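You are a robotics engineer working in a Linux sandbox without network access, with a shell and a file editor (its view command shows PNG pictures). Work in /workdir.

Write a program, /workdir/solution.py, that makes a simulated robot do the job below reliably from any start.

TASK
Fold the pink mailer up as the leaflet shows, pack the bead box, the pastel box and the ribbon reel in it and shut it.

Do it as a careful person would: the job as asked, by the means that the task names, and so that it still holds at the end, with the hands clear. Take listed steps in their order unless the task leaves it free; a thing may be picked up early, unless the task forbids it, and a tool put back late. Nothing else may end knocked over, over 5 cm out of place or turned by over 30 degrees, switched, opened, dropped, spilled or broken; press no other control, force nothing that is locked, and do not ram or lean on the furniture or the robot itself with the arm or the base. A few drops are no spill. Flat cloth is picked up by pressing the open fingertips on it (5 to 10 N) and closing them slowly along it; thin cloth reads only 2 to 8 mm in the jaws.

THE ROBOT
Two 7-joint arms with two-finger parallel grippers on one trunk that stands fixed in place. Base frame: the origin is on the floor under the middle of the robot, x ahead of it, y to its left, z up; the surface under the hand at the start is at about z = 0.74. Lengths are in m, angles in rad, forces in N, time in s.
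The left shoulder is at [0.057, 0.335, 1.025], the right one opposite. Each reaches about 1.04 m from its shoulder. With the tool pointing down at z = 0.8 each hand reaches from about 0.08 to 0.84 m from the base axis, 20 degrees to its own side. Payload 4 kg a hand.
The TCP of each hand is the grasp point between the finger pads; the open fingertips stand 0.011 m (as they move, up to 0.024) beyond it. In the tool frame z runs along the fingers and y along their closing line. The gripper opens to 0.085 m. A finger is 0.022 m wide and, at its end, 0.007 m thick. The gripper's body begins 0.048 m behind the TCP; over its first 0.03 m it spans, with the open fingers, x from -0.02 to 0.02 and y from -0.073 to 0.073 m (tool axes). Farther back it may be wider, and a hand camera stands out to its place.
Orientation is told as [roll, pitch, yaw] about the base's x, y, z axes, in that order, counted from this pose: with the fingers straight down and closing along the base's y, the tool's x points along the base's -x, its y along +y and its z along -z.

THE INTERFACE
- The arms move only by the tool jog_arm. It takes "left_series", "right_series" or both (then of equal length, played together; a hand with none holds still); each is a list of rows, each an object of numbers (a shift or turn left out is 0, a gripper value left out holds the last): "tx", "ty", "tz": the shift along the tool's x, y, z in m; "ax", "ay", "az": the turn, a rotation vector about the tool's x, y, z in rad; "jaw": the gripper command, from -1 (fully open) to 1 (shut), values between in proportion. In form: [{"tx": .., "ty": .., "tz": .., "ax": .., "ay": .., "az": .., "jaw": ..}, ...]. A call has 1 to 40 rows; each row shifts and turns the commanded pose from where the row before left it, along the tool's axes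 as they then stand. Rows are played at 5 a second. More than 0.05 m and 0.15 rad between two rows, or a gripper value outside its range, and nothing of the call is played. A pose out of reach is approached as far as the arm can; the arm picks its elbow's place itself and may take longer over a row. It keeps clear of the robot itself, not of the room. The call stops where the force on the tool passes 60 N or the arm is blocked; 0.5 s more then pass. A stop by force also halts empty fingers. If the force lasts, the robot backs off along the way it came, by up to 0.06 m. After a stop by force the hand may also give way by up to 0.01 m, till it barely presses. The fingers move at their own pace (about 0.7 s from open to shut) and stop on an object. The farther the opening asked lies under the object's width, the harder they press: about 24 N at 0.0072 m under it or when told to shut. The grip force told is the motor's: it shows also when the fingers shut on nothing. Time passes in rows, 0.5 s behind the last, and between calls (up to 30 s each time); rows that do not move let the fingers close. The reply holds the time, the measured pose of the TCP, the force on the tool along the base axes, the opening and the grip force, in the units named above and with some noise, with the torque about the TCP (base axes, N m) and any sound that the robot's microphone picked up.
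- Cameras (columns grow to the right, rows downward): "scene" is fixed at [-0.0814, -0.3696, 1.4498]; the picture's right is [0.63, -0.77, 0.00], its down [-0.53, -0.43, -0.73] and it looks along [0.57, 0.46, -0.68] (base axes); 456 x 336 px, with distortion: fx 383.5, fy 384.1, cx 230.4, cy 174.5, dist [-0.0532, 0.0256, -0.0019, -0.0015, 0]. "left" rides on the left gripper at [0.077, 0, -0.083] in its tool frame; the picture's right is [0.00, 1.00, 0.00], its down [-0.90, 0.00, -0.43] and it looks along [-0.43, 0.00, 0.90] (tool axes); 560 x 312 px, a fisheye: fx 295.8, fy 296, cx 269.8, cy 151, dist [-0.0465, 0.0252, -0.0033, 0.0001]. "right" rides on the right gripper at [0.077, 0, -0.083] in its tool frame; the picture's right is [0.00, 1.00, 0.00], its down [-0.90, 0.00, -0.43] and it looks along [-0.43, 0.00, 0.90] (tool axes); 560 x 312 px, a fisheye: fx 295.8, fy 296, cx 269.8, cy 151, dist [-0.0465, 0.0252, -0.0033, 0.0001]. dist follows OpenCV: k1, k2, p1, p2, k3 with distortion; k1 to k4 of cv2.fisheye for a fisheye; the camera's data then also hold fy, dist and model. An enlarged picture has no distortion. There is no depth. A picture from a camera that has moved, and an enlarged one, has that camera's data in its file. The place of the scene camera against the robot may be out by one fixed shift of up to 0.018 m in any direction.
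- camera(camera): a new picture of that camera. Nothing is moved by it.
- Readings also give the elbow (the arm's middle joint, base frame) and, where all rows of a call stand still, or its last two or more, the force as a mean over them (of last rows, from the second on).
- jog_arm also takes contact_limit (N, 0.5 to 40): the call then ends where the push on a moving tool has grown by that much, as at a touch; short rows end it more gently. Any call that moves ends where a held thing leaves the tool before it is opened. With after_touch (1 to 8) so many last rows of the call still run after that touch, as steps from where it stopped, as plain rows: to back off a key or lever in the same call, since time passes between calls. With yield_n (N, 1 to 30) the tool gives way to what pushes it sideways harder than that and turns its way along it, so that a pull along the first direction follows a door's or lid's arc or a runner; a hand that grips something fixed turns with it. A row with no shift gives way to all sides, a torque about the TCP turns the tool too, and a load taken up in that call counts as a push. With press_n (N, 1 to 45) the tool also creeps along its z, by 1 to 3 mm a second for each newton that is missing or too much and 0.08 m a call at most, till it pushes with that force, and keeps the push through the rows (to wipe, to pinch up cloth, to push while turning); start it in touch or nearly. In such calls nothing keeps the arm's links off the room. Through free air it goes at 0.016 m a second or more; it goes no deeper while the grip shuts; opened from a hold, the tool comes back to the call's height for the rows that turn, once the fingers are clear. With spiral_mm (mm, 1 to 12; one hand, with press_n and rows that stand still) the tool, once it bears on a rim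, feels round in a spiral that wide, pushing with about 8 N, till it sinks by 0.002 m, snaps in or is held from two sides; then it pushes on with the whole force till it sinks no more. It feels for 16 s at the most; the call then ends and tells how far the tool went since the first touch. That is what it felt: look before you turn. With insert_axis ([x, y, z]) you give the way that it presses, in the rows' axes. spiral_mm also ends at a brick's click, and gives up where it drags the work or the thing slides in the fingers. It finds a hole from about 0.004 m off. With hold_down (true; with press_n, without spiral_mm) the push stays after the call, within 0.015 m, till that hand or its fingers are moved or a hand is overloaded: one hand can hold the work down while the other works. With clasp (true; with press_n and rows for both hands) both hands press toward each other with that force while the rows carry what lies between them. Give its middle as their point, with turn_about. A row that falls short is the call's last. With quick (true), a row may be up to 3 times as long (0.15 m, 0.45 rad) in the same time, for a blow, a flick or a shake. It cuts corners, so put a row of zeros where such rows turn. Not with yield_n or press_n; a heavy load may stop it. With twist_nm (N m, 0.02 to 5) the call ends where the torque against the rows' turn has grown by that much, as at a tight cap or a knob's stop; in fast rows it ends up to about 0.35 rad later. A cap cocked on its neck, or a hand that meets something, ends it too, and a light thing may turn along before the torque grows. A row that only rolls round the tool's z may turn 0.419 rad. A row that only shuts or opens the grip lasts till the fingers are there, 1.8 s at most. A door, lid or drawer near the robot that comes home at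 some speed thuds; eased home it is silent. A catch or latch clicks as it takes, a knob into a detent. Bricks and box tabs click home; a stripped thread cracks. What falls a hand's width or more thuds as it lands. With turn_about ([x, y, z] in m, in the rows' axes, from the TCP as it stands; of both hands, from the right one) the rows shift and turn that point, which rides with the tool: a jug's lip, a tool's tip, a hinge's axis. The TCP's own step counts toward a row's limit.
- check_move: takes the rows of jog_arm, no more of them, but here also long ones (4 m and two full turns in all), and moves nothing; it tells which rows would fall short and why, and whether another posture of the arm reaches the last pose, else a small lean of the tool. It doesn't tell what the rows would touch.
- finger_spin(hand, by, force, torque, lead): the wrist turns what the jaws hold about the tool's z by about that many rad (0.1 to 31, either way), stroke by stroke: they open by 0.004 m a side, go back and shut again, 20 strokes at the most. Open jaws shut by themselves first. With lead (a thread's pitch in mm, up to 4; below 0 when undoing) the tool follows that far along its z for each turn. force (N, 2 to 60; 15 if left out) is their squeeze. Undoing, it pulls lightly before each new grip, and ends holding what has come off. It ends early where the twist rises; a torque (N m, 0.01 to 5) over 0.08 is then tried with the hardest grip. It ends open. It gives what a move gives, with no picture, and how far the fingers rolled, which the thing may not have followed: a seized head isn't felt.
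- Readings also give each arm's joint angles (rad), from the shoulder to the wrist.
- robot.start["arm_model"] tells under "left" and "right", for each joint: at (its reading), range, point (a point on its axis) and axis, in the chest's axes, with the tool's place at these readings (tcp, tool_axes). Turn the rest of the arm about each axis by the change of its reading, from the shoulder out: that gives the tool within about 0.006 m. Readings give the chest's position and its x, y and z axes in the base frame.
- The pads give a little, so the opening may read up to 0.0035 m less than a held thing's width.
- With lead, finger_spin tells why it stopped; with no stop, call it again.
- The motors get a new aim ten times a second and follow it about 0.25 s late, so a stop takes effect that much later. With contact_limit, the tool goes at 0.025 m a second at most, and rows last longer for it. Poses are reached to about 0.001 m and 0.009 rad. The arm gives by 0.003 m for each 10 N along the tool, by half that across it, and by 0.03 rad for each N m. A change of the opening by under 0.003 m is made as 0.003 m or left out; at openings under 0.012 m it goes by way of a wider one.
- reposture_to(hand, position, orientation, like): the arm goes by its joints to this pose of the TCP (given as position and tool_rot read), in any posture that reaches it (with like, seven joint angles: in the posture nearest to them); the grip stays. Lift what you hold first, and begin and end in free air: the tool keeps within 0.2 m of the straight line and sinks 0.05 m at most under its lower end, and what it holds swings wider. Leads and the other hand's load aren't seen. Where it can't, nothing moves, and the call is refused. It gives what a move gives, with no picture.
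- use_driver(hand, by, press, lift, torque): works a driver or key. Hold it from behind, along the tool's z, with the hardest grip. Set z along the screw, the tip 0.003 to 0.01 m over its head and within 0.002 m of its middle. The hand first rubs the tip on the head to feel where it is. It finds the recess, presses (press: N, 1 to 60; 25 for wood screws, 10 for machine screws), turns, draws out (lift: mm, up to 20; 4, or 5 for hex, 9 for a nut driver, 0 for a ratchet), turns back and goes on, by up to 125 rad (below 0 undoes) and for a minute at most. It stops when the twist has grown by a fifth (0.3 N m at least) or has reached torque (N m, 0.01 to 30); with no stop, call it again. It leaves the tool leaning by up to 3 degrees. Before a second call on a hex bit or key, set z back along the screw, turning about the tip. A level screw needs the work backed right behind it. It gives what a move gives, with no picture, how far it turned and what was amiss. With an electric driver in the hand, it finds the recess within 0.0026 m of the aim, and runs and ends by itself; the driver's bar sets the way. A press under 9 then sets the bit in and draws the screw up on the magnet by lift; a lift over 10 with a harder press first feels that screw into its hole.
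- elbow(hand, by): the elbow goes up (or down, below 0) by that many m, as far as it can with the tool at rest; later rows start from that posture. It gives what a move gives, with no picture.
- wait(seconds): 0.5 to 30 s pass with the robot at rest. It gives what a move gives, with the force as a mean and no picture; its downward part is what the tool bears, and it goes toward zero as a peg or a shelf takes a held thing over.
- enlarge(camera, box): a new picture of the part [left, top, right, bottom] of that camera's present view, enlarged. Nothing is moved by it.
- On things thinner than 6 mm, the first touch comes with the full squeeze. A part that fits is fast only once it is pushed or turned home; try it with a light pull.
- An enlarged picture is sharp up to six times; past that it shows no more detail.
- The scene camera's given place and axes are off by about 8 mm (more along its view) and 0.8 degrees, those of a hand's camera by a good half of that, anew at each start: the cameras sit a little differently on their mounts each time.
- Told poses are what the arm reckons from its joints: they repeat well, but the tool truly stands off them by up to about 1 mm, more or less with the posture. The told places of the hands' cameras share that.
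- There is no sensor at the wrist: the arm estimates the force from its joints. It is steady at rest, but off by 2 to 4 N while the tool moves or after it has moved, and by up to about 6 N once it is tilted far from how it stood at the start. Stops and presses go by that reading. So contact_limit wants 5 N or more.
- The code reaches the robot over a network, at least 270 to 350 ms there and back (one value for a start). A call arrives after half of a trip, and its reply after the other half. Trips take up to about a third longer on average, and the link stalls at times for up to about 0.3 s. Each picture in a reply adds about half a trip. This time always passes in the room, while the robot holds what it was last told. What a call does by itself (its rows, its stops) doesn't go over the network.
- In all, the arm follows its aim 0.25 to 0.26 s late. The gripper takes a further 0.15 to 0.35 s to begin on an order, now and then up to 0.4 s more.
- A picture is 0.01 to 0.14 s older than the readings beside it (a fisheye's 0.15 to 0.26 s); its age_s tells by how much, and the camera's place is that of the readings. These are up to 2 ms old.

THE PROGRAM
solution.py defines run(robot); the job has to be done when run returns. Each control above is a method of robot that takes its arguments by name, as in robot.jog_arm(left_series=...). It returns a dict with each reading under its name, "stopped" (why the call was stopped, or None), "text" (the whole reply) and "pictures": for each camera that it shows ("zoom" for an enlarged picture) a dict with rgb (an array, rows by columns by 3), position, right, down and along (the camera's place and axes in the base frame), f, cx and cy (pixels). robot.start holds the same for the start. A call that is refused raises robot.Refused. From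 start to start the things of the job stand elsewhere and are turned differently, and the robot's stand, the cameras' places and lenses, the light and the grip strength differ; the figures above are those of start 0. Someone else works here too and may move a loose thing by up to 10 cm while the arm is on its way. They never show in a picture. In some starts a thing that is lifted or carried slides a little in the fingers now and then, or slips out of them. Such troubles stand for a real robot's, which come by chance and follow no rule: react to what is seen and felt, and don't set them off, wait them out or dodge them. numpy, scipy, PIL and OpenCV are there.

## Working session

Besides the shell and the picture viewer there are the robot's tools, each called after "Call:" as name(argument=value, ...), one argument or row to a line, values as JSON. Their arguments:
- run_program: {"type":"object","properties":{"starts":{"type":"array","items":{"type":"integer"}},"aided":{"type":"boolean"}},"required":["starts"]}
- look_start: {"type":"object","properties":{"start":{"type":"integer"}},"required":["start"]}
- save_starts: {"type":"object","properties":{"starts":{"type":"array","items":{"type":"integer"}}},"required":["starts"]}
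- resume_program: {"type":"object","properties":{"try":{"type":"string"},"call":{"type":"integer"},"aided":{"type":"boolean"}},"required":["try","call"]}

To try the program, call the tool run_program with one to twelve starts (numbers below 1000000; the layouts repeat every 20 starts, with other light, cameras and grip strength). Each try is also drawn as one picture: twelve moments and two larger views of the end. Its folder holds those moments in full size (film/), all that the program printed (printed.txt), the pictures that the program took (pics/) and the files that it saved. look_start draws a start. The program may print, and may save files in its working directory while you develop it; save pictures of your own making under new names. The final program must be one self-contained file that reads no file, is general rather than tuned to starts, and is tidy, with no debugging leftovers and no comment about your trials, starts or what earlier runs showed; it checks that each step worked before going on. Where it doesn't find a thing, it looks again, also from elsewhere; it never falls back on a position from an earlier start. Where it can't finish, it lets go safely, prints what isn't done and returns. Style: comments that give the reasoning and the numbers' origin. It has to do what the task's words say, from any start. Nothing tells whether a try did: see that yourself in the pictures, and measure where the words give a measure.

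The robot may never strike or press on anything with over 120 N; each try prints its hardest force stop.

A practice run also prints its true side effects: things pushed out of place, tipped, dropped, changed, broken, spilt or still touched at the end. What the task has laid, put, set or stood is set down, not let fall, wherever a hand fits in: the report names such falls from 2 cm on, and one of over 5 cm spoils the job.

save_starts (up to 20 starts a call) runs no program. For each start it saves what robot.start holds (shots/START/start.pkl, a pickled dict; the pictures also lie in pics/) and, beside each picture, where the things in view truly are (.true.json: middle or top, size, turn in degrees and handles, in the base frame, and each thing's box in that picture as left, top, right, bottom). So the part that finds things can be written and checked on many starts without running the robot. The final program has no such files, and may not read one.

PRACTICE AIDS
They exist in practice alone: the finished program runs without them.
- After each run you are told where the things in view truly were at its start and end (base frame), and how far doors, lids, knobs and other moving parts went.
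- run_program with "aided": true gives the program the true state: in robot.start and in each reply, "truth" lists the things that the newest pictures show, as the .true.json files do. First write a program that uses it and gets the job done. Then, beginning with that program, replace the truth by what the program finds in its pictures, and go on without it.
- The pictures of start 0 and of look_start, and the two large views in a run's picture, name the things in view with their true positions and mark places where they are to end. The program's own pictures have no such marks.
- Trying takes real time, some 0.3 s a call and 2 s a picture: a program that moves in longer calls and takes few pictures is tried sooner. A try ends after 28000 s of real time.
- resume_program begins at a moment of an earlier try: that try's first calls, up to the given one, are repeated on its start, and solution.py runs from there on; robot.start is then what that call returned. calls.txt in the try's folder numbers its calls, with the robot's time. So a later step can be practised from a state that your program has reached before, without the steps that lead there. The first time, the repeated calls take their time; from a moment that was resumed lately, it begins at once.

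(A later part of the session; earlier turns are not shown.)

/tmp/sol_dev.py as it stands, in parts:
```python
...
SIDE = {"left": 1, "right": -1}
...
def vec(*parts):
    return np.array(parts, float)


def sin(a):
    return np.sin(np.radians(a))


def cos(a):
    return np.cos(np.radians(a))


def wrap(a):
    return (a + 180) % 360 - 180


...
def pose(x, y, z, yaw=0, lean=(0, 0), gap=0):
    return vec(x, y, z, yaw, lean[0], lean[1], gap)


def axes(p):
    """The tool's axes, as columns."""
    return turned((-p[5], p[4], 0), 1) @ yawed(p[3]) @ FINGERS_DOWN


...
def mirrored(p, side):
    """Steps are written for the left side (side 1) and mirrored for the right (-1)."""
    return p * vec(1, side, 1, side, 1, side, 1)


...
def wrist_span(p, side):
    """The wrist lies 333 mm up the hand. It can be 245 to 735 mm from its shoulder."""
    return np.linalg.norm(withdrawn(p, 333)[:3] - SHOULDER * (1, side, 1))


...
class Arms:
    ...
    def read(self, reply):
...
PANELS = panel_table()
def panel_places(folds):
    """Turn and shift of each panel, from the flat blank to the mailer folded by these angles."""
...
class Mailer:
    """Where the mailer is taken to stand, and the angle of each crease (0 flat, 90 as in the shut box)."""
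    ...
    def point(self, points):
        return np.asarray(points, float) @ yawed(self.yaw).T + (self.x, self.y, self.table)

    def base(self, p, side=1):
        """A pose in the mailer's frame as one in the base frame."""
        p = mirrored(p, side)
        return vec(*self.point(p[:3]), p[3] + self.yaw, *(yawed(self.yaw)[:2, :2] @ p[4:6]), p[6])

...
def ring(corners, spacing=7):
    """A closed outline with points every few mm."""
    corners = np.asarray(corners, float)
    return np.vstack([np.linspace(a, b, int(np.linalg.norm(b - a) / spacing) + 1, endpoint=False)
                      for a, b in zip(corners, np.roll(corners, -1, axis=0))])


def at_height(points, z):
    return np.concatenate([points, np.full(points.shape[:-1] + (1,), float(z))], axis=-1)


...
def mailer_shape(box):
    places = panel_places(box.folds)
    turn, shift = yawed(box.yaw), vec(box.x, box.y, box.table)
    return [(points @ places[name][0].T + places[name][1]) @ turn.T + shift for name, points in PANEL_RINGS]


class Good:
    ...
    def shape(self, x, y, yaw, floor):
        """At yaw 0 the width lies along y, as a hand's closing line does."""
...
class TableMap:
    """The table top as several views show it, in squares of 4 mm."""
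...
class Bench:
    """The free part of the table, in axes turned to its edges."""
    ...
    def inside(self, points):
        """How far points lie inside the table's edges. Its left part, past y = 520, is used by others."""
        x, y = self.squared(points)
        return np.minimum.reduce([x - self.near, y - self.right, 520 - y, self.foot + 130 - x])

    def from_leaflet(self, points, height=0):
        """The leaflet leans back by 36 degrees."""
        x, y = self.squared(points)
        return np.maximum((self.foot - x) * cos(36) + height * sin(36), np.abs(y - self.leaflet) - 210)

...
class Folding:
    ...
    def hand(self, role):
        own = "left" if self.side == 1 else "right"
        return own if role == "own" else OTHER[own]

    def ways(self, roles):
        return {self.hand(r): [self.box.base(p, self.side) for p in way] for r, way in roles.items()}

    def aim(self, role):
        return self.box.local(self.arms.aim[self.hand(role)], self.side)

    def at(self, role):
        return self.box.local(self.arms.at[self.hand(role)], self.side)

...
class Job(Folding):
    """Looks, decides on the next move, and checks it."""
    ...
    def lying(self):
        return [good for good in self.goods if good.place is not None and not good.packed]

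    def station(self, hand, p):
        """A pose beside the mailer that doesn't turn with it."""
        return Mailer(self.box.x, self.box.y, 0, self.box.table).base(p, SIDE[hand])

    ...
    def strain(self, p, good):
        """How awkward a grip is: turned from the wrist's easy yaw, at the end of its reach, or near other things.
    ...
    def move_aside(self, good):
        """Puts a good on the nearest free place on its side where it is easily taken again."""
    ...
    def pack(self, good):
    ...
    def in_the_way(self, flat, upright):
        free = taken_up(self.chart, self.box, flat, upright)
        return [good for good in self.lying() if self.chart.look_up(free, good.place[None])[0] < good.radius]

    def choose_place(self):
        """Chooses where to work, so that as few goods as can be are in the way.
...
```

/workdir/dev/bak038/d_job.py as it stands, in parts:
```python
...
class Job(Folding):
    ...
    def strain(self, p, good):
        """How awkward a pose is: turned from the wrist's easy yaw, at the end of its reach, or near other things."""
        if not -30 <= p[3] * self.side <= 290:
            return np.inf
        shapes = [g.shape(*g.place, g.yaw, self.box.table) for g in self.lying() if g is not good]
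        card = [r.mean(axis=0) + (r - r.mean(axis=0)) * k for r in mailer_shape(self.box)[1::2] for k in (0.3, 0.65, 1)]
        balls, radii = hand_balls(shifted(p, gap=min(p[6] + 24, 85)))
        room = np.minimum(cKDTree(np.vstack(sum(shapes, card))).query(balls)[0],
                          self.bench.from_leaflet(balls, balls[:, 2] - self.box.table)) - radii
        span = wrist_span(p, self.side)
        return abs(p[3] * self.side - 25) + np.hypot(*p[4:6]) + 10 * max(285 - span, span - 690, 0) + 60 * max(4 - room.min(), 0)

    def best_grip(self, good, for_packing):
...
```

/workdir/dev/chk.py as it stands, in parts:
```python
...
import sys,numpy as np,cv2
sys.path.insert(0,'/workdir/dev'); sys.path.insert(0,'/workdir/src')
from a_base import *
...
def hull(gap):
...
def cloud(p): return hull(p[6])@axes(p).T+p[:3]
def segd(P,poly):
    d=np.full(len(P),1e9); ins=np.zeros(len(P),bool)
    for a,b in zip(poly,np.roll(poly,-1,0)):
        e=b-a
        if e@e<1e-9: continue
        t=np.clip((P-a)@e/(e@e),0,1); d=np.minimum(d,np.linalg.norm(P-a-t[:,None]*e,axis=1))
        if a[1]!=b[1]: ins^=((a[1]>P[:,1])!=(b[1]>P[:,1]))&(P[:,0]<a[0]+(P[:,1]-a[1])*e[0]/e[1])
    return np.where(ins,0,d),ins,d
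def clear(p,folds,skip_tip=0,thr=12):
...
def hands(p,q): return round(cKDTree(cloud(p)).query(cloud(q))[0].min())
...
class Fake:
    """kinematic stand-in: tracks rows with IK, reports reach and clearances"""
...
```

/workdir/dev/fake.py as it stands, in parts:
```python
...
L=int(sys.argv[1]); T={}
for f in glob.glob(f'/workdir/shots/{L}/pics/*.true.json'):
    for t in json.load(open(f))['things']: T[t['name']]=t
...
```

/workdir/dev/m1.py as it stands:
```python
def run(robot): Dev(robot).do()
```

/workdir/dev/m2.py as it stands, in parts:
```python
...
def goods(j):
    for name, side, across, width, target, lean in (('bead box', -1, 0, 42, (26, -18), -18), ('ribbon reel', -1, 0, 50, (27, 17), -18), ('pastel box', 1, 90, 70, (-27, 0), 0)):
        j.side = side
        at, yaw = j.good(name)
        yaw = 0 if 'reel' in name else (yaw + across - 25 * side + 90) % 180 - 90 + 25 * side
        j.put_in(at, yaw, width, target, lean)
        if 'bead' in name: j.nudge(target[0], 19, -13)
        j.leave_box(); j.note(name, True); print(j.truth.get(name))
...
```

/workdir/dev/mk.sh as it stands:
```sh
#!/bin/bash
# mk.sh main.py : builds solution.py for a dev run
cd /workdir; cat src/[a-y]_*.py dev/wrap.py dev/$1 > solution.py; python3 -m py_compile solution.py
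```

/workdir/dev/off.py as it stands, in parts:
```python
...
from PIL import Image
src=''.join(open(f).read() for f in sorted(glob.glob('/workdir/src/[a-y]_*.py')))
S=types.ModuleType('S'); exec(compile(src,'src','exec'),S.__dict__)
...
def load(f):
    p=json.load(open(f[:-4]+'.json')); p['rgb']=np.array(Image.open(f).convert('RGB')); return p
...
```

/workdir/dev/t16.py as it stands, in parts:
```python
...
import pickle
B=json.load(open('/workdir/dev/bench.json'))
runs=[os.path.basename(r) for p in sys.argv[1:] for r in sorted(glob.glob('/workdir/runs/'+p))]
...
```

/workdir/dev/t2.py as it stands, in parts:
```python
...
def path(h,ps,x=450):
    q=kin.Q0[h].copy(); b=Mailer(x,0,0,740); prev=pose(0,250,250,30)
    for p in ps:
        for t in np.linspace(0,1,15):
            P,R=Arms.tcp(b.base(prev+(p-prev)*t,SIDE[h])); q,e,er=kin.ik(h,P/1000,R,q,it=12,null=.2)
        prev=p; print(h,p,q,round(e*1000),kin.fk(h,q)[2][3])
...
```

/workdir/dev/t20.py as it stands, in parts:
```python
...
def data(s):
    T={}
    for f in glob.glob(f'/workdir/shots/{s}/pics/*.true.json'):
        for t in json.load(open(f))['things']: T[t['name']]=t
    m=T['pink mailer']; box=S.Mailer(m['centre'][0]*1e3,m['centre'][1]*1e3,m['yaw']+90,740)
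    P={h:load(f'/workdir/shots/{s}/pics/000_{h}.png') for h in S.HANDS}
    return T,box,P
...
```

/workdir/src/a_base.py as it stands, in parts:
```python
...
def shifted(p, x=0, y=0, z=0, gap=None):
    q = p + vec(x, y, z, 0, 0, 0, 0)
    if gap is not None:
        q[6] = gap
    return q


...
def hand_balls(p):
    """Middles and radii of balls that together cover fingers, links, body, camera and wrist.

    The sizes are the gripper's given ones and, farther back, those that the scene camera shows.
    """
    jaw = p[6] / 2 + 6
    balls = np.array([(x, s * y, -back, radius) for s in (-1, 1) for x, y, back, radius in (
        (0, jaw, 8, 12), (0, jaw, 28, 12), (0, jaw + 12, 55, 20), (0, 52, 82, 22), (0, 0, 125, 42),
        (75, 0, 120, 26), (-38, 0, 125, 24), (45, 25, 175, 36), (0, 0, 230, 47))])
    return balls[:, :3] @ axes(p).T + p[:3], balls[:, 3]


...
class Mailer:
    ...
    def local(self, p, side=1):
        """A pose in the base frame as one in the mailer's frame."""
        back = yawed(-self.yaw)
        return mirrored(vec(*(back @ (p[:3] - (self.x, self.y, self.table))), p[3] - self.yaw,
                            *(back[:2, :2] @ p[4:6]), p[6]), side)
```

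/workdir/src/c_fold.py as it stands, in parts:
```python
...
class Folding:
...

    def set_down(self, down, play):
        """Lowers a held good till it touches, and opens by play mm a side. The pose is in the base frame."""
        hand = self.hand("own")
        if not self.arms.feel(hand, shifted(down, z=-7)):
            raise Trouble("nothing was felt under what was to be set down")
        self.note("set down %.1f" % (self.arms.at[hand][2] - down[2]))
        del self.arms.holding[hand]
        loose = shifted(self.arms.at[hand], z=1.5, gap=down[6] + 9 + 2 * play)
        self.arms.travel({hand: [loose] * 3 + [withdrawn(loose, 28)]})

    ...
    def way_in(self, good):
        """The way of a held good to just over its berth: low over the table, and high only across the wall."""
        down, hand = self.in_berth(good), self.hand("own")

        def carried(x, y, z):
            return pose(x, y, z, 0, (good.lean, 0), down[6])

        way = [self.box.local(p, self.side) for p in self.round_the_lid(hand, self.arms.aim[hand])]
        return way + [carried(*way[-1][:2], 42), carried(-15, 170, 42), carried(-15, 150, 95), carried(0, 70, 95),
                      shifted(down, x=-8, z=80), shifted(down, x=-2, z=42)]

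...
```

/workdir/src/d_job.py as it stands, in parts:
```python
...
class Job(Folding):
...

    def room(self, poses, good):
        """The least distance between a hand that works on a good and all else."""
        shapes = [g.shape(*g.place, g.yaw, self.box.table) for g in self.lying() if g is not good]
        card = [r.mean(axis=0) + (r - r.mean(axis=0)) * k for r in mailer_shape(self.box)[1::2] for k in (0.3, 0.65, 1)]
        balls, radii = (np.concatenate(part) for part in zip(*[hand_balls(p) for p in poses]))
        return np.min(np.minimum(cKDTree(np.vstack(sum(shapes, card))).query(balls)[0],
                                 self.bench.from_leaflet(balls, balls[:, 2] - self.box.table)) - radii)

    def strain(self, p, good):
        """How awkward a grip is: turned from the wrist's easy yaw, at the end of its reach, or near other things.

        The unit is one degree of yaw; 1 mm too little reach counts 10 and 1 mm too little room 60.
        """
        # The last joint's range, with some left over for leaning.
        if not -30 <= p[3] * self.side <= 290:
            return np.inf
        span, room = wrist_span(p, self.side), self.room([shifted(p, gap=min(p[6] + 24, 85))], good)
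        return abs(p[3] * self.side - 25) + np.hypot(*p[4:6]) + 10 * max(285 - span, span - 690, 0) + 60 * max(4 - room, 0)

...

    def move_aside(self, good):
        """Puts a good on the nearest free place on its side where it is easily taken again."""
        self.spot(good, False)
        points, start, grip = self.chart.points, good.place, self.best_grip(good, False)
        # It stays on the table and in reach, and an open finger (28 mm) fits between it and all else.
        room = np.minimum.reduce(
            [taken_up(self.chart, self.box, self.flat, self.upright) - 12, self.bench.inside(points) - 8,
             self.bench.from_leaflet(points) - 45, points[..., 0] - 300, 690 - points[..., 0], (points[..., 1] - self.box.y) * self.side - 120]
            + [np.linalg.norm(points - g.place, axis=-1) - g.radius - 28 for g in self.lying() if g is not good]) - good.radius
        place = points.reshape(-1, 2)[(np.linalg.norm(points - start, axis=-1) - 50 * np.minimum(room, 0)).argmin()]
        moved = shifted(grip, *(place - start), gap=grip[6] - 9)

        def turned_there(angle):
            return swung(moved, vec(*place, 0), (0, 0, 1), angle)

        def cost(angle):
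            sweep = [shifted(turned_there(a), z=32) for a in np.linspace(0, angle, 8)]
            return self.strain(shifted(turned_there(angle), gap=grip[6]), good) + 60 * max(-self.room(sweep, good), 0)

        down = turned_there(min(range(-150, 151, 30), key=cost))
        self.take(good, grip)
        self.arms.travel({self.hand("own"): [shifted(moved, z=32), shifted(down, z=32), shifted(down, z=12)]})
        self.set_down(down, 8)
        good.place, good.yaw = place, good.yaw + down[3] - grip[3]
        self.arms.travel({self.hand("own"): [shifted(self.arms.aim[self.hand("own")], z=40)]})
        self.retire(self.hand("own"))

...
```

```bash
cd /workdir/dev; cat > fuzz.py <<'EOF'
# geometric fuzz of the handling of the goods: fuzz.py seed0 seed1
import sys,os,json,glob; sys.path.insert(0,'/workdir/dev'); sys.path.insert(0,'/workdir'); os.chdir('/tmp')
import chk, numpy as np, importlib.util
src=''.join(open(f).read() for f in sorted(glob.glob('/workdir/src/[a-y]_*.py')))
import types; S=types.ModuleType('S'); exec(compile(src,'S','exec'),S.__dict__)
from scipy.spatial import cKDTree
BB=json.load(open('/workdir/dev/bench.json'))
def truth(L):
    T={}
    for f in glob.glob(f'/workdir/shots/{L}/pics/*.true.json'):
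        for t in json.load(open(f))['things']: T[t['name']]=t
    return T
def dense(box):
    P=[]
    for n,(T,s) in S.panel_places(box.folds).items():
        poly=np.array(S.PANELS[n][3],float); lo,hi=poly.min(0),poly.max(0)
        G=np.stack(np.meshgrid(np.arange(lo[0],hi[0]+1,4),np.arange(lo[1],hi[1]+1,4)),-1).reshape(-1,2)
        G=np.vstack([G[chk.segd(G,poly)[1]],S.ring(poly,3)])
        P.append(box.point(S.at_height(G,1.5)@T.T+s))
    return np.vstack(P)
def one(seed):
    rng=np.random.default_rng(seed); L=seed%20; T=truth(L); out=[]
    F=chk.Fake(740.5); J=S.Job(F); A=J.arms; J.note=lambda *a,**k:None
    m=T['pink mailer']; J.box=S.Mailer(m['centre'][0]*1e3,m['centre'][1]*1e3,S.wrap(m['yaw']+90),740)
    J.chart=S.TableMap([],740); J.bench=S.Bench(0,*BB[str(L)])
    true={}
    def legal(g,p,yaw):
        pts=np.vstack(g.shape(*p,yaw,740))
        if J.bench.inside(pts).min()<3 or J.bench.from_leaflet(pts).min()<10: return False
        if cKDTree(dense(J.box)[:,:2]).query(pts[:,:2])[0].min()<15: return False
        return all(np.linalg.norm(p-o.place)>o.radius+g.radius+3 for o in J.goods if o is not g and o.place is not None and not o.packed)
    for g in J.goods: g.place=np.array(T[g.name]['centre'][:2])*1e3; g.yaw=T[g.name]['yaw']+90*('pastel' in g.name)
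    def jiggle(g,r):
        for _ in range(50):
            a=rng.uniform(0,360); p=g.place+rng.uniform(0,r)*S.vec(S.cos(a),S.sin(a)); yaw=rng.uniform(0,180)
            if legal(g,p,yaw): g.place,g.yaw=p,0 if g.round else yaw; return
    if seed>=20:
        for g in J.goods: jiggle(g,100)
    st=dict(tag='',held=None,good=None,worst={})
    def flag(k,v,p):
        k=(st['tag'],k)
        if k not in st['worst'] or v<st['worst'][k][0]: st['worst'][k]=(round(float(v)),p.round())
    def play(ways,step=40,turn=7.5,**o):
        key=(J.box.x,J.box.y,J.box.yaw,len(J.box.folds))
        if st.get('key')!=key: st['key']=key; st['tree']=cKDTree(dense(J.box))
        n=max(len(w) for w in ways.values()); ways={h:[A.aim[h]]+list(w)+[w[-1]]*(n-len(w)) for h,w in ways.items()}
        for i in range(n):
            k=max(int(max(np.abs(w[i+1]-w[i])[:3].max()/15,np.abs(w[i+1]-w[i])[3:6].max()/8))+1 for w in ways.values())
            for t in np.linspace(0,1,k+1)[1:]:
                for h,w in ways.items():
                    p=w[i]+(w[i+1]-w[i])*t; A.aim[h]=p; A.at[h]=p.copy(); C=chk.cloud(p)[::3]
                    if not st['tag'].startswith('in'):
                        d=st['tree'].query(C,distance_upper_bound=20)[0].min()-1.5
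                        if d<6: flag('card',d,p)
                    for g in J.lying():
                        if g is st['good'] and st['tag'].startswith(('take','set')): continue
                        if np.linalg.norm(g.place-p[:2])<250 and p[2]<830:
                            d=cKDTree(np.vstack(g.shape(*g.place,g.yaw,740))).query(C)[0].min()
                            if d<3: flag(g.name,d,p)
                    f,ly=BB[str(L)][2:]; lf=np.maximum.reduce([(f+(C[:,2]-740)*.728-C[:,0])*.81,np.abs(C[:,1]-ly)-210,C[:,2]-1005]).min()
                    if lf<6: flag('leaflet',lf,p)
                    sp=S.wrist_span(p,S.SIDE[h])
                    if sp<248: flag('near',sp,p)
                    if sp>732: flag('far',-sp,p)
                    if not -68<p[3]*S.SIDE[h]<325: flag('yaw',-abs(p[3]),p)
                    if st['held'] is not None and h==J.hand('own') and not st['tag'].startswith('in'):
                        H=st['held']@S.axes(p).T+p[:3]; d=st['tree'].query(H,distance_upper_bound=20)[0].min()-1.5
                        if d<4: flag('held-card',d,p)
                d=chk.hands(A.aim['left'],A.aim['right']) if np.linalg.norm(A.aim['left'][:3]-A.aim['right'][:3])<330 else 99
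                if d<15: flag('hands',d,A.aim[J.hand('own')])
        if A.holding.get(J.hand('own')) is None and st['tag'].startswith('take'): A.at[J.hand('own')][6]=st['w']
    A.play=play; A.travel=lambda w,step=40:play(w); A.feel=lambda h,t,limit=6:(play({h:[t]}),limit!=8)[1] if limit==8 else True
    J.view=lambda h:None; J.find_goods=lambda v:J.lying(); S.vacated=lambda *a:0
    def tagged(name,tag):
        f=getattr(J,name)
        def g(*a):
            old=st['tag']; st['tag']=tag+' '+st['good'].name[:4]
            if name=='take':
                pts=np.vstack(a[0].shape(*a[0].place,a[0].yaw,740)); st['w']=a[1][6]
                room=J.strain(a[1],a[0])
                if room>450: out.append(f'strain {room:.0f} {a[0].name} {a[0].place.round()}')
            r=f(*a)
            if name=='take': st['held']=(pts-a[1][:3])@S.axes(a[1])
            if name=='set_down': st['held']=None
            st['tag']=old; return r
        setattr(J,name,g)
    for n,t in (('spot','spot'),('take','take'),('set_down','set'),('move_aside','aside'),('pack','pack')): tagged(n,t)
    def put_in(g): g.packed=True; st['held']=None; A.holding.clear(); A.aim[J.hand('own')]=J.box.base(S.pose(-40,60,170),J.side)
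    J.put_in=put_in
    for h in S.HANDS: A.aim[h]=S.mirrored(S.pose(450,250,1020,20),S.SIDE[h])
    J.choose_place()
    def lookpose(side):
        J.side=side; st['tag']='look'; play({J.hand('other'):[J.station(J.hand('other'),S.pose(10,25,330))],J.hand('own'):[J.station(J.hand('own'),S.REST)]})
    for _ in range(6):
        w=J.in_the_way(J.flat,J.upright)
        if not w: break
        lookpose(1); st['good']=w[0]; J.move_aside(w[0])
    else: out.append('STUCK in the way '+str([(g.name,g.place) for g in w]))
    J.box.x,J.box.y,J.box.yaw=*J.upright,0
    J.box.folds={n:90 for n in S.PANELS if n.split()[-1] in('front','back','ear','outer','top','inner')}
    if seed>=20 and rng.random()<.7: jiggle(J.goods[rng.integers(3)],100)
    for g in J.goods:
        lookpose(-1 if g.place[1]>J.box.y else 1); st['good']=g; J.pack(g)
    out+=[f'{k[0]} {k[1]} {v[0]} {v[1]}' for k,v in st['worst'].items()]
    if out: print(seed,'box',J.upright,'|',' ; '.join(out),flush=True)
for s in range(int(sys.argv[1]),int(sys.argv[2])): one(s)
print('done')
EOF
sleep 200; for L in 12 13 14 15 16 17 18 19; do echo "== $L"; cut -c1-170 /tmp/fk_$L.txt 2>/dev/null | head -12; done; time python3 fuzz.py 0 3
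```

```text
== 12
12 plan [470. -20.] [470. -20.] []
The mailer is folded, packed and shut.
time 616 calls 246
== 13
13 plan [445.   0.] [450.   0.] ['bead box', 'ribbon reel']
The mailer is folded, packed and shut.
time 654 calls 265
== 14
14 plan [411.   0.] [450.   0.] ['pastel box']
The mailer is folded, packed and shut.
time 659 calls 263
== 15
15 plan [363.   0.] [450.   0.] []
The mailer is folded, packed and shut.
time 624 calls 247
== 16
16 plan [415. -30.] [450. -30.] []
The mailer is folded, packed and shut.
time 626 calls 251
== 17
17 plan [415.  40.] [450.  40.] ['bead box']
The mailer is folded, packed and shut.
time 647 calls 260
== 18
18 plan [495.  20.] [495.  20.] []
The mailer is folded, packed and shut.
time 619 calls 247
== 19
19 plan [360.  40.] [450.  40.] []
  call 187 look [450.  40.   0.] misfit 0.000: j7 3.01 l[651. 229. 835. -27.  -0.   0.   0.]
The mailer is folded, packed and shut.
time 629 calls 251
0 box [450.   0.] | pack past card 1 [450.  70. 835.   0.   0.   0.  61.]
1 box [450.  10.] | pack past card 1 [450.  80. 835.   0.   0.   0.  61.]
2 box [450. -10.] | pack past card 1 [450.  60. 835.   0.   0.   0.  61.]
done
real	0m13.067s
user	0m12.617s
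sys	0m0.096s
```

```bash
cd /workdir/dev; sed -i 's/carried(-15, 150, 95), carried(0, 70, 95),/carried(-15, 150, 95), carried(-15, 70, 95),/' ../src/c_fold.py; (timeout 560 python3 fuzz.py 0 70 > /tmp/fz0.txt 2>&1 &) ; timeout 560 python3 fuzz.py 70 140 > /tmp/fz1.txt 2>&1; sleep 15; cut -c1-420 /tmp/fz0.txt /tmp/fz1.txt | sed 's/  */ /g'
```

```text
9 box [450. 0.] | take ribb card 5 [ 557. -208. 753. -17. -17. 5. 74.]
38 box [495. 10.] | take ribb card 1 [ 661. -210. 779. -30. -16. 9. 41.]
41 box [450. -10.] | take ribb card -1 [ 616. -197. 764. -60. -9. 16. 74.]
44 box [463. -40.] | take ribb card 5 [ 639. -223. 747. -60. -9. 16. 41.]
53 box [450. 0.] | pack bead near 244 [ 371. -280. 780. -19. -17. 6. 33.]
64 box [463. 0.] | aside bead card 0 [ 655. -173. 781. -22. -18. 7. 47.]
done
81 box [450. 0.] | pack bead near 243 [ 328. -280. 780. -43. -13. 12. 33.] ; take ribb card 2 [ 547. -209. 786. 0. -18. 0. 74.]
99 box [450. -30.] | take bead ribbon reel 1 [ 565. -234. 753. -268. 1. -18. 66.]
101 box [450. 10.] | take ribb card 3 [ 556. -197. 798. 0. -18. 0. 74.]
109 box [450. 40.] | take ribb card 5 [ 557. -168. 786. 0. -18. 0. 74.]
124 box [463. 0.] | take ribb card 5 [ 648. -198. 779. -30. -16. 9. 41.]
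134 box [450. 0.] | take bead leaflet 4 [ 709. -394. 748. -121. 9. 15. 33.]
done
```

```bash
cd /workdir/dev; cat > /tmp/t.py <<'EOF'
import sys; sys.path.insert(0,'/workdir/dev')
import chk, numpy as np
from a_base import *
for gap in (0,41,74):
    p=pose(0,0,0,0,(0,0),gap); C=chk.cloud(p); B,R=hand_balls(p)
    d=(np.linalg.norm(C[:,None]-B[None],axis=2)-R).min(1)
    for z0 in range(0,380,30):
        m=(C[:,2]>=z0)&(C[:,2]<z0+30); i=np.argmax(np.where(m,d,-99)); print(gap,z0,round(d[i]),C[i].round())
folds={n:90 for n in PANELS if n.split()[-1] in('front','back','ear','outer','top','inner')}
for b,p in (((450,-10),(616,-197,764,-60,-9,16,74)),((495,10),(661,-210,779,-30,-16,9,41)),((450,0),(547,-209,786,0,-18,0,74))):
    print(chk.clear(Mailer(*b,0,740).local(vec(*p)),folds))
EOF
python3 /tmp/t.py | sed -n '14,45p'
```

```text
41 0 4 [11. 33. 17.]
41 30 9 [15. 14. 59.]
41 60 17 [18.  9. 68.]
41 90 9 [-48. -18. 107.]
41 120 9 [ 56. -20. 145.]
41 150 22 [ 14.  43. 171.]
41 180 20 [ 14.  43. 181.]
41 210 2 [-44.   9. 211.]
41 240 7 [-45.   0. 261.]
41 270 28 [-44.   9. 291.]
41 300 54 [-45.   0. 321.]
41 330 82 [-45.   0. 351.]
41 360 101 [-45.   0. 371.]
74 0 4 [11. 50. 17.]
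74 30 24 [15. 14. 59.]
74 60 25 [18. 14. 62.]
74 90 13 [ 56. -20.  99.]
74 120 8 [-48. -18. 131.]
74 150 24 [ 14.  43. 173.]
74 180 18 [  5.  45. 183.]
74 210 1 [-44.   9. 213.]
74 240 9 [-45.   0. 263.]
74 270 31 [-45.   0. 293.]
74 300 57 [-45.   0. 323.]
74 330 84 [-45.   0. 353.]
74 360 94 [-45.   0. 363.]
{'lid': (11, 186), 'right wing': (-1, 172), 'z': 51}
{'right wing': (2, 139), 'z': 66}
{'right wing': (3, 80), 'z': 73}
```

```bash
cd /workdir; python3 - <<'EOF'
import re
p='src/a_base.py'; s=open(p).read()
s=s.replace("(75, 0, 120, 26), (-38, 0, 125, 24), (45, 25, 175, 36), (0, 0, 230, 47))])","(75, 0, 120, 26), (-38, 0, 125, 24), (45, 25, 175, 36), (0, 0, 178, 47), (0, 0, 230, 47))])")
open(p,'w').write(s)
p='src/d_job.py'; s=open(p).read()
s=s.replace("""        span, room = wrist_span(p, self.side), self.room([shifted(p, gap=min(p[6] + 24, 85))], good)
""","""        span = wrist_span(p, self.side)
        room = self.room([shifted(p, z=z, gap=min(p[6] + 24, 85)) for z in (0, 45)], good)
""")
open(p,'w').write(s)
EOF
cd dev; (timeout 570 python3 fuzz.py 0 70 > /tmp/fz0.txt 2>&1 &) ; timeout 570 python3 fuzz.py 70 140 > /tmp/fz1.txt 2>&1; sleep 5; cut -c1-420 /tmp/fz0.txt /tmp/fz1.txt | sed 's/  */ /g'
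```

```text
9 box [450. 0.] | take ribb card 5 [ 557. -208. 753. -17. -17. 5. 74.]
38 box [495. 10.] | take ribb card 1 [ 661. -210. 779. -30. -16. 9. 41.]
41 box [450. -10.] | take ribb card -1 [ 616. -197. 764. -60. -9. 16. 74.]
44 box [463. -40.] | take ribb card 5 [ 639. -223. 747. -60. -9. 16. 41.]
53 box [450. 0.] | pack bead near 244 [ 371. -280. 780. -19. -17. 6. 33.]
64 box [463. 0.] | aside bead card 0 [ 655. -173. 781. -22. -18. 7. 47.]
81 box [450. 0.] | pack bead near 243 [ 328. -280. 780. -43. -13. 12. 33.] ; take ribb card 2 [ 547. -209. 786. 0. -18. 0. 74.]
99 box [450. -30.] | take bead ribbon reel 1 [ 565. -234. 753. -268. 1. -18. 66.]
101 box [450. 10.] | take ribb card 3 [ 556. -197. 798. 0. -18. 0. 74.]
109 box [450. 40.] | take ribb card 5 [ 557. -168. 786. 0. -18. 0. 74.]
124 box [463. 0.] | take ribb card 5 [ 648. -198. 779. -30. -16. 9. 41.]
134 box [450. 0.] | take bead leaflet 4 [ 709. -394. 748. -121. 9. 15. 33.]
done
```

```bash
cd /workdir/dev; grep -n "178, 47" ../src/a_base.py; grep -n "for z in (0, 45)" ../src/d_job.py; cat > /tmp/t.py <<'EOF'
import sys,glob,types,json; sys.path.insert(0,'/workdir/dev')
import chk, numpy as np
src=''.join(open(f).read() for f in sorted(glob.glob('/workdir/src/[a-y]_*.py')))
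S=types.ModuleType('S'); exec(compile(src,'S','exec'),S.__dict__)
J=S.Job(chk.Fake()); J.bench=S.Bench(0,200,-500,800,0)
folds={n:90 for n in S.PANELS if n.split()[-1] in('front','back','ear','outer','top','inner')}
for b,p in (((450,-10),(616,-197,764,-60,-9,16,74)),((495,10),(661,-210,779,-30,-16,9,41)),((450,0),(547,-209,786,0,-18,0,74))):
    J.box=S.Mailer(*b,0,740); J.box.folds=folds; p=S.vec(*p)
    print([round(J.room([S.shifted(p,z=z)],None)) for z in (-40,-20,0,20)])
    C=chk.cloud(J.box.local(p)); H=chk.hull(p[6]); m=(np.abs(C[:,0]-58)<5)&(C[:,1]>-140); print(C[m].round()[:5],H[m].round()[:5])
EOF
python3 /tmp/t.py
```

```text
137:        (75, 0, 120, 26), (-38, 0, 125, 24), (45, 25, 175, 36), (0, 0, 178, 47), (0, 0, 230, 47))])
206:        room = self.room([shifted(p, z=z, gap=min(p[6] + 24, 85)) for z in (0, 45)], good)
[3, 3, 6, 16]
[[  63. -107.  166.]
 [  62. -105.  172.]
 [  61. -103.  179.]
 [  62. -106.  143.]
 [  61. -104.  150.]] [[  70.  -50. -172.]
 [  70.  -50. -179.]
 [  70.  -50. -186.]
 [  78.  -50. -151.]
 [  78.  -50. -158.]]
[3, 8, 8, 8]
[[  63. -140.  122.]
 [  61. -139.  128.]
 [  59. -138.  134.]
 [  57. -137.  140.]
 [  62. -139.  185.]] [[  97.   18. -119.]
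 [  97.   18. -126.]
 [  97.   18. -132.]
 [  97.   18. -139.]
 [  78.   19. -180.]]
[15, 6, 4, 4]
[[  59. -140.  105.]
 [  59. -140.  105.]
 [  62. -139.  109.]
 [  62. -139.  109.]
 [  58. -139.  108.]] [[ 18.  69. -68.]
 [ 18.  69. -68.]
 [ 14.  70. -71.]
 [ 14.  70. -71.]
 [ 18.  70. -71.]]
```

```bash
cd /workdir; python3 - <<'EOF'
p='src/d_job.py'; s=open(p).read()
a=s.index("    def room(self, poses, good):"); b=s.index("    def strain(self, p, good):")
s=s[:a]+'''    def room(self, poses, good):
        """The least distance between a hand that works on a good and all else. Standing card may be 4 degrees off."""
        balls, radii = (np.concatenate(part) for part in zip(*[hand_balls(p) for p in poses]))
        height = balls[:, 2] - self.box.table
        card = [r.mean(axis=0) + (r - r.mean(axis=0)) * k for r in mailer_shape(self.box)[1::2] for k in (0.3, 0.65, 1)]
        shapes = [card] + [g.shape(*g.place, g.yaw, self.box.table) for g in self.lying() if g is not good]
        distances = [cKDTree(np.vstack(shape)).query(balls)[0] for shape in shapes]
        return np.min(np.array([distances[0] - height * sin(4), *distances[1:], self.bench.from_leaflet(balls, height)]) - radii)

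'''+s[b:]
open(p,'w').write(s)
EOF
cd dev; (timeout 570 python3 fuzz.py 0 65 > /tmp/fz0.txt 2>&1 &) ; timeout 570 python3 fuzz.py 75 140 > /tmp/fz1.txt 2>&1; sleep 5; cut -c1-420 /tmp/fz0.txt /tmp/fz1.txt | sed 's/  */ /g'
```

```text
53 box [450. 0.] | pack bead near 244 [ 371. -280. 780. -19. -17. 6. 33.]
81 box [450. 0.] | pack bead near 243 [ 328. -280. 780. -43. -13. 12. 33.]
99 box [450. -30.] | take bead ribbon reel 1 [ 565. -234. 753. -268. 1. -18. 66.]
134 box [450. 0.] | take bead leaflet 4 [ 709. -394. 748. -121. 9. 15. 33.]
done
```

```bash
cd /workdir; dev/mk.sh m1.py
```

```text
(no output)
```

Call:
run_program(
  starts=[242,267,237,284,252,229,200,216,250,244,211,121],
  aided=true,
)

```text
start 242: the program ran to its end; ended at 750 s after 339 calls; force stops 0; side effects: none; picture: runs/045_start242/film.png
truly, at the start (base frame, m): pink mailer middle [0.412, -0.026, 0.741], turned -113.0 degrees; bead box middle [0.517, -0.326, 0.749], turned 83.0 degrees; pink mailer inside top [0.416, -0.028, 0.743], turned -113.0 degrees; pastel box middle [0.51, 0.293, 0.748], turned 12.0 degrees; ribbon reel middle [0.436, -0.28, 0.749], turned -162.0 degrees; pink mailer left inner wall middle [0.486, 0.153, 0.741], turned to 0.0 degrees (shut 90.0, open 0.0); pink mailer left wall top middle [0.473, 0.121, 0.741], turned to 0.0 degrees (shut 90.0, open 0.0); pink mailer left outer wall middle [0.46, 0.089, 0.741], turned to -0.0 degrees (shut 90.0, open 0.0); pink mailer left back ear middle [0.539, 0.047, 0.741], turned to 0.0 degrees (shut 90.0, open 0.0); pink mailer left front ear middle [0.374, 0.115, 0.741], turned to -0.0 degrees (shut 90.0, open 0.0); pink mailer right lid wing middle [0.538, -0.193, 0.741], turned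 to 0.0 degrees (shut 90.0, open 0.0); owl wing middle [0.538, -0.515, 0.745], turned -76.0 degrees; pink mailer left lid wing middle [0.619, 0.002, 0.741], turned to 0.0 degrees (shut 90.0, open 0.0); pink mailer right back ear middle [0.45, -0.168, 0.741], turned to 0.0 degrees (shut 90.0, open 0.0); owl beak middle [0.646, -0.531, 0.745], turned -55.0 degrees; pink mailer back wall middle [0.496, -0.061, 0.741], turned to -0.0 degrees (shut 90.0, open 0.0)
truly, at the end (base frame, m): pink mailer right wall top middle [0.462, -0.093, 0.805], turned to 87.3 degrees (shut 90.0, open 0.0); pink mailer left wall top middle [0.46, 0.088, 0.804], turned to 92.8 degrees (shut 90.0, open 0.0); pink mailer left outer wall middle [0.459, 0.091, 0.773], turned to 89.6 degrees (shut 90.0, open 0.0); pink mailer right outer wall middle [0.462, -0.096, 0.773], turned to 89.6 degrees (shut 90.0, open 0.0); pink mailer left front ear middle [0.426, 0.087, 0.772], turned to 89.5 degrees (shut 90.0, open 0.0); pink mailer right inner wall middle [0.462, -0.089, 0.774], turned to 92.0 degrees (shut 90.0, open 0.0); pink mailer left inner wall middle [0.46, 0.084, 0.773], turned to 86.6 degrees (shut 90.0, open 0.0); pink mailer left lid wing middle [0.46, 0.077, 0.779], turned to 95.8 degrees (shut 90.0, open 0.0); pink mailer right lid wing middle [0.462, -0.083, 0.779], turned to 95.1 degrees (shut 90.0, open 0.0); pink mailer lid middle [0.461, -0.003, 0.802], turned to 91.2 degrees (shut 90.0, open 0.0); pink mailer front wall middle [0.401, -0.003, 0.773], turned to 89.3 degrees (shut 90.0, open 0.0); pink mailer tuck flap middle [0.404, -0.003, 0.772], turned to 88.4 degrees (shut 90.0, open 0.0); pink mailer back wall middle [0.519, -0.002, 0.773], turned to 91.1 degrees (shut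 90.0, open 0.0); owl wing middle [0.538, -0.515, 0.745], turned -76.0 degrees; owl beak middle [0.646, -0.531, 0.745], turned -55.0 degrees
truly, parts that move: pink mailer left inner wall turns from 90 (shut) to 0 (open) degrees: 0 at the start, 0 to 109.5 on the way, 86.6 at the end; pink mailer left wall top turns from 90 (shut) to 0 (open) degrees: 0 at the start, 0 to 99.6 on the way, 92.8 at the end; pink mailer left outer wall turns from 90 (shut) to 0 (open) degrees: -0 at the start, -0 to 90.4 on the way, 89.6 at the end; pink mailer left back ear turns from 90 (shut) to 0 (open) degrees: 0 at the start, -43.2 to 157.4 on the way, 89.5 at the end; pink mailer left front ear turns from 90 (shut) to 0 (open) degrees: -0 at the start, -9.7 to 163.9 on the way, 89.5 at the end; pink mailer right lid wing turns from 90 (shut) to 0 (open) degrees: 0 at the start, 0 to 161.3 on the way, 95.1 at the end; pink mailer left lid wing turns from 90 (shut) to 0 (open) degrees: 0 at the start, 0 to 162.7 on the way, 95.8 at the end; pink mailer right back ear turns from 90 (shut) to 0 (open) degrees: 0 at the start, -43.2 to 158.5 on the way, 89.5 at the end
The mailer is folded, packed and shut.

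start 267: the program ran to its end; ended at 901 s after 402 calls; force stops 0; side effects: none; picture: runs/045_start267/film.png
truly, at the start (base frame, m): pink mailer middle [0.489, 0.045, 0.741], turned -100.0 degrees; bead box middle [0.467, -0.297, 0.749], turned 166.0 degrees; pink mailer inside top [0.493, 0.044, 0.743], turned -100.0 degrees; pastel box middle [0.672, 0.197, 0.748], turned -154.0 degrees; ribbon reel middle [0.592, -0.24, 0.749], turned 47.0 degrees; pink mailer left outer wall middle [0.51, 0.168, 0.741], turned to -0.0 degrees (shut 90.0, open 0.0); pink mailer left back ear middle [0.596, 0.144, 0.741], turned to 0.0 degrees (shut 90.0, open 0.0); pink mailer left wall top middle [0.516, 0.202, 0.741], turned to 0.0 degrees (shut 90.0, open 0.0); pink mailer right inner wall middle [0.456, -0.147, 0.741], turned to 0.0 degrees (shut 90.0, open 0.0); pink mailer left inner wall middle [0.522, 0.236, 0.741], turned to 0.0 degrees (shut 90.0, open 0.0); pink mailer back wall middle [0.578, 0.029, 0.741], turned to -0.0 degrees (shut 90.0, open 0.0); pink mailer left front ear middle [0.421, 0.174, 0.741], turned to -0.0 degrees (shut 90.0, open 0.0); pink mailer right wall top middle [0.462, -0.113, 0.741], turned to 0.0 degrees (shut 90.0, open 0.0); pink mailer front wall middle [0.4, 0.06, 0.741], turned to 0.0 degrees (shut 90.0, open 0.0); pink mailer right back ear middle [0.557, -0.085, 0.741], turned to 0.0 degrees (shut 90.0, open 0.0); pink mailer right outer wall middle [0.468, -0.079, 0.741], turned to -0.0 degrees (shut 90.0, open 0.0)
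truly, at the end (base frame, m): pink mailer right wall top middle [0.522, -0.076, 0.805], turned to 87.1 degrees (shut 90.0, open 0.0); pink mailer left wall top middle [0.529, 0.105, 0.804], turned to 91.0 degrees (shut 90.0, open 0.0); pink mailer right outer wall middle [0.522, -0.079, 0.773], turned to 89.6 degrees (shut 90.0, open 0.0); pink mailer left front ear middle [0.495, 0.106, 0.772], turned to 89.5 degrees (shut 90.0, open 0.0); pink mailer left outer wall middle [0.529, 0.108, 0.773], turned to 89.6 degrees (shut 90.0, open 0.0); pink mailer right inner wall middle [0.523, -0.072, 0.774], turned to 92.3 degrees (shut 90.0, open 0.0); pink mailer right lid wing middle [0.523, -0.065, 0.779], turned to 96.9 degrees (shut 90.0, open 0.0); pink mailer left inner wall middle [0.528, 0.101, 0.773], turned to 88.3 degrees (shut 90.0, open 0.0); pink mailer lid middle [0.526, 0.015, 0.802], turned to 91.2 degrees (shut 90.0, open 0.0); pink mailer front wall middle [0.466, 0.017, 0.773], turned to 89.2 degrees (shut 90.0, open 0.0); pink mailer tuck flap middle [0.469, 0.016, 0.772], turned to 88.4 degrees (shut 90.0, open 0.0); pink mailer back wall middle [0.584, 0.013, 0.773], turned to 91.1 degrees (shut 90.0, open 0.0); owl wing middle [0.638, -0.515, 0.745], turned -76.0 degrees
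truly, parts that move: pink mailer left outer wall turns from 90 (shut) to 0 (open) degrees: -0 at the start, -0 to 90.4 on the way, 89.6 at the end; pink mailer left back ear turns from 90 (shut) to 0 (open) degrees: 0 at the start, -48.3 to 158.3 on the way, 89.5 at the end; pink mailer left wall top turns from 90 (shut) to 0 (open) degrees: 0 at the start, 0 to 99.3 on the way, 91 at the end; pink mailer right inner wall turns from 90 (shut) to 0 (open) degrees: 0 at the start, 0 to 109.8 on the way, 92.3 at the end; pink mailer left inner wall turns from 90 (shut) to 0 (open) degrees: 0 at the start, 0 to 109.6 on the way, 88.3 at the end; pink mailer back wall turns from 90 (shut) to 0 (open) degrees: -0 at the start, -0 to 153.5 on the way, 91.1 at the end; pink mailer left front ear turns from 90 (shut) to 0 (open) degrees: -0 at the start, -7.5 to 165 on the way, 89.5 at the end; pink mailer right wall top turns from 90 (shut) to 0 (open) degrees: 0 at the start, 0 to 99.3 on the way, 87.1 at the end
Trouble with the back wall: a pose is out of reach.
Trouble with the back wall: a pose is out of reach.
Trouble with the back wall: a pose is out of reach.
Trouble with the back wall: a pose is out of reach.
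The mailer is folded, packed and shut.

start 237: the program ran to its end; ended at 886 s after 397 calls; force stops 0; side effects: none; picture: runs/045_start237/film.png
truly, at the start (base frame, m): pink mailer middle [0.432, 0.08, 0.741], turned -122.0 degrees; bead box middle [0.398, -0.196, 0.749], turned -121.0 degrees; pink mailer inside top [0.436, 0.078, 0.743], turned -122.0 degrees; pastel box middle [0.624, 0.271, 0.748], turned -33.0 degrees; ribbon reel middle [0.538, -0.208, 0.749], turned 146.0 degrees; pink mailer left front ear middle [0.419, 0.226, 0.741], turned to -0.0 degrees (shut 90.0, open 0.0); pink mailer left outer wall middle [0.499, 0.186, 0.741], turned to -0.0 degrees (shut 90.0, open 0.0); pink mailer front wall middle [0.356, 0.128, 0.741], turned to 0.0 degrees (shut 90.0, open 0.0); pink mailer left wall top middle [0.517, 0.215, 0.741], turned to 0.0 degrees (shut 90.0, open 0.0); pink mailer right back ear middle [0.446, -0.066, 0.741], turned to 0.0 degrees (shut 90.0, open 0.0); pink mailer right lid wing middle [0.528, -0.105, 0.741], turned to 0.0 degrees (shut 90.0, open 0.0); pink mailer right inner wall middle [0.329, -0.084, 0.741], turned to 0.0 degrees (shut 90.0, open 0.0); pink mailer left inner wall middle [0.536, 0.244, 0.741], turned to 0.0 degrees (shut 90.0, open 0.0); pink mailer right wall top middle [0.347, -0.055, 0.741], turned to 0.0 degrees (shut 90.0, open 0.0); pink mailer left back ear middle [0.57, 0.131, 0.741], turned to 0.0 degrees (shut 90.0, open 0.0); pink mailer back wall middle [0.509, 0.032, 0.741], turned to -0.0 degrees (shut 90.0, open 0.0)
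truly, at the end (base frame, m): pink mailer left wall top middle [0.458, 0.136, 0.805], turned to 83.6 degrees (shut 90.0, open 0.0); pink mailer right wall top middle [0.457, -0.045, 0.805], turned to 85.2 degrees (shut 90.0, open 0.0); pink mailer left outer wall middle [0.458, 0.139, 0.773], turned to 89.6 degrees (shut 90.0, open 0.0); pink mailer right outer wall middle [0.457, -0.048, 0.773], turned to 89.6 degrees (shut 90.0, open 0.0); pink mailer left front ear middle [0.425, 0.136, 0.772], turned to 89.5 degrees (shut 90.0, open 0.0); pink mailer left inner wall middle [0.458, 0.132, 0.774], turned to 95.7 degrees (shut 90.0, open 0.0); pink mailer right inner wall middle [0.457, -0.041, 0.774], turned to 94.1 degrees (shut 90.0, open 0.0); pink mailer right lid wing middle [0.457, -0.035, 0.779], turned to 94.5 degrees (shut 90.0, open 0.0); pink mailer lid middle [0.458, 0.045, 0.802], turned to 91.2 degrees (shut 90.0, open 0.0); pink mailer front wall middle [0.398, 0.046, 0.773], turned to 89.3 degrees (shut 90.0, open 0.0); pink mailer tuck flap middle [0.401, 0.046, 0.772], turned to 88.4 degrees (shut 90.0, open 0.0); pink mailer back wall middle [0.516, 0.045, 0.773], turned to 91.1 degrees (shut 90.0, open 0.0); owl wing middle [0.538, -0.515, 0.745], turned -76.0 degrees; mailer leaflet middle [0.829, -0.051, 0.873], turned -89.0 degrees; teal t-shirt middle [0.483, 0.661, 0.763], its own corners (two of the hem, then the upper outer ends) [[0.403, 0.619, 0.742], [0.486, 0.581, 0.755], [0.56, 0.591, 0.751], [0.423, 0.75, 0.741]], the middle of its top edge [0.595, 0.658, 0.754], 24% lying open
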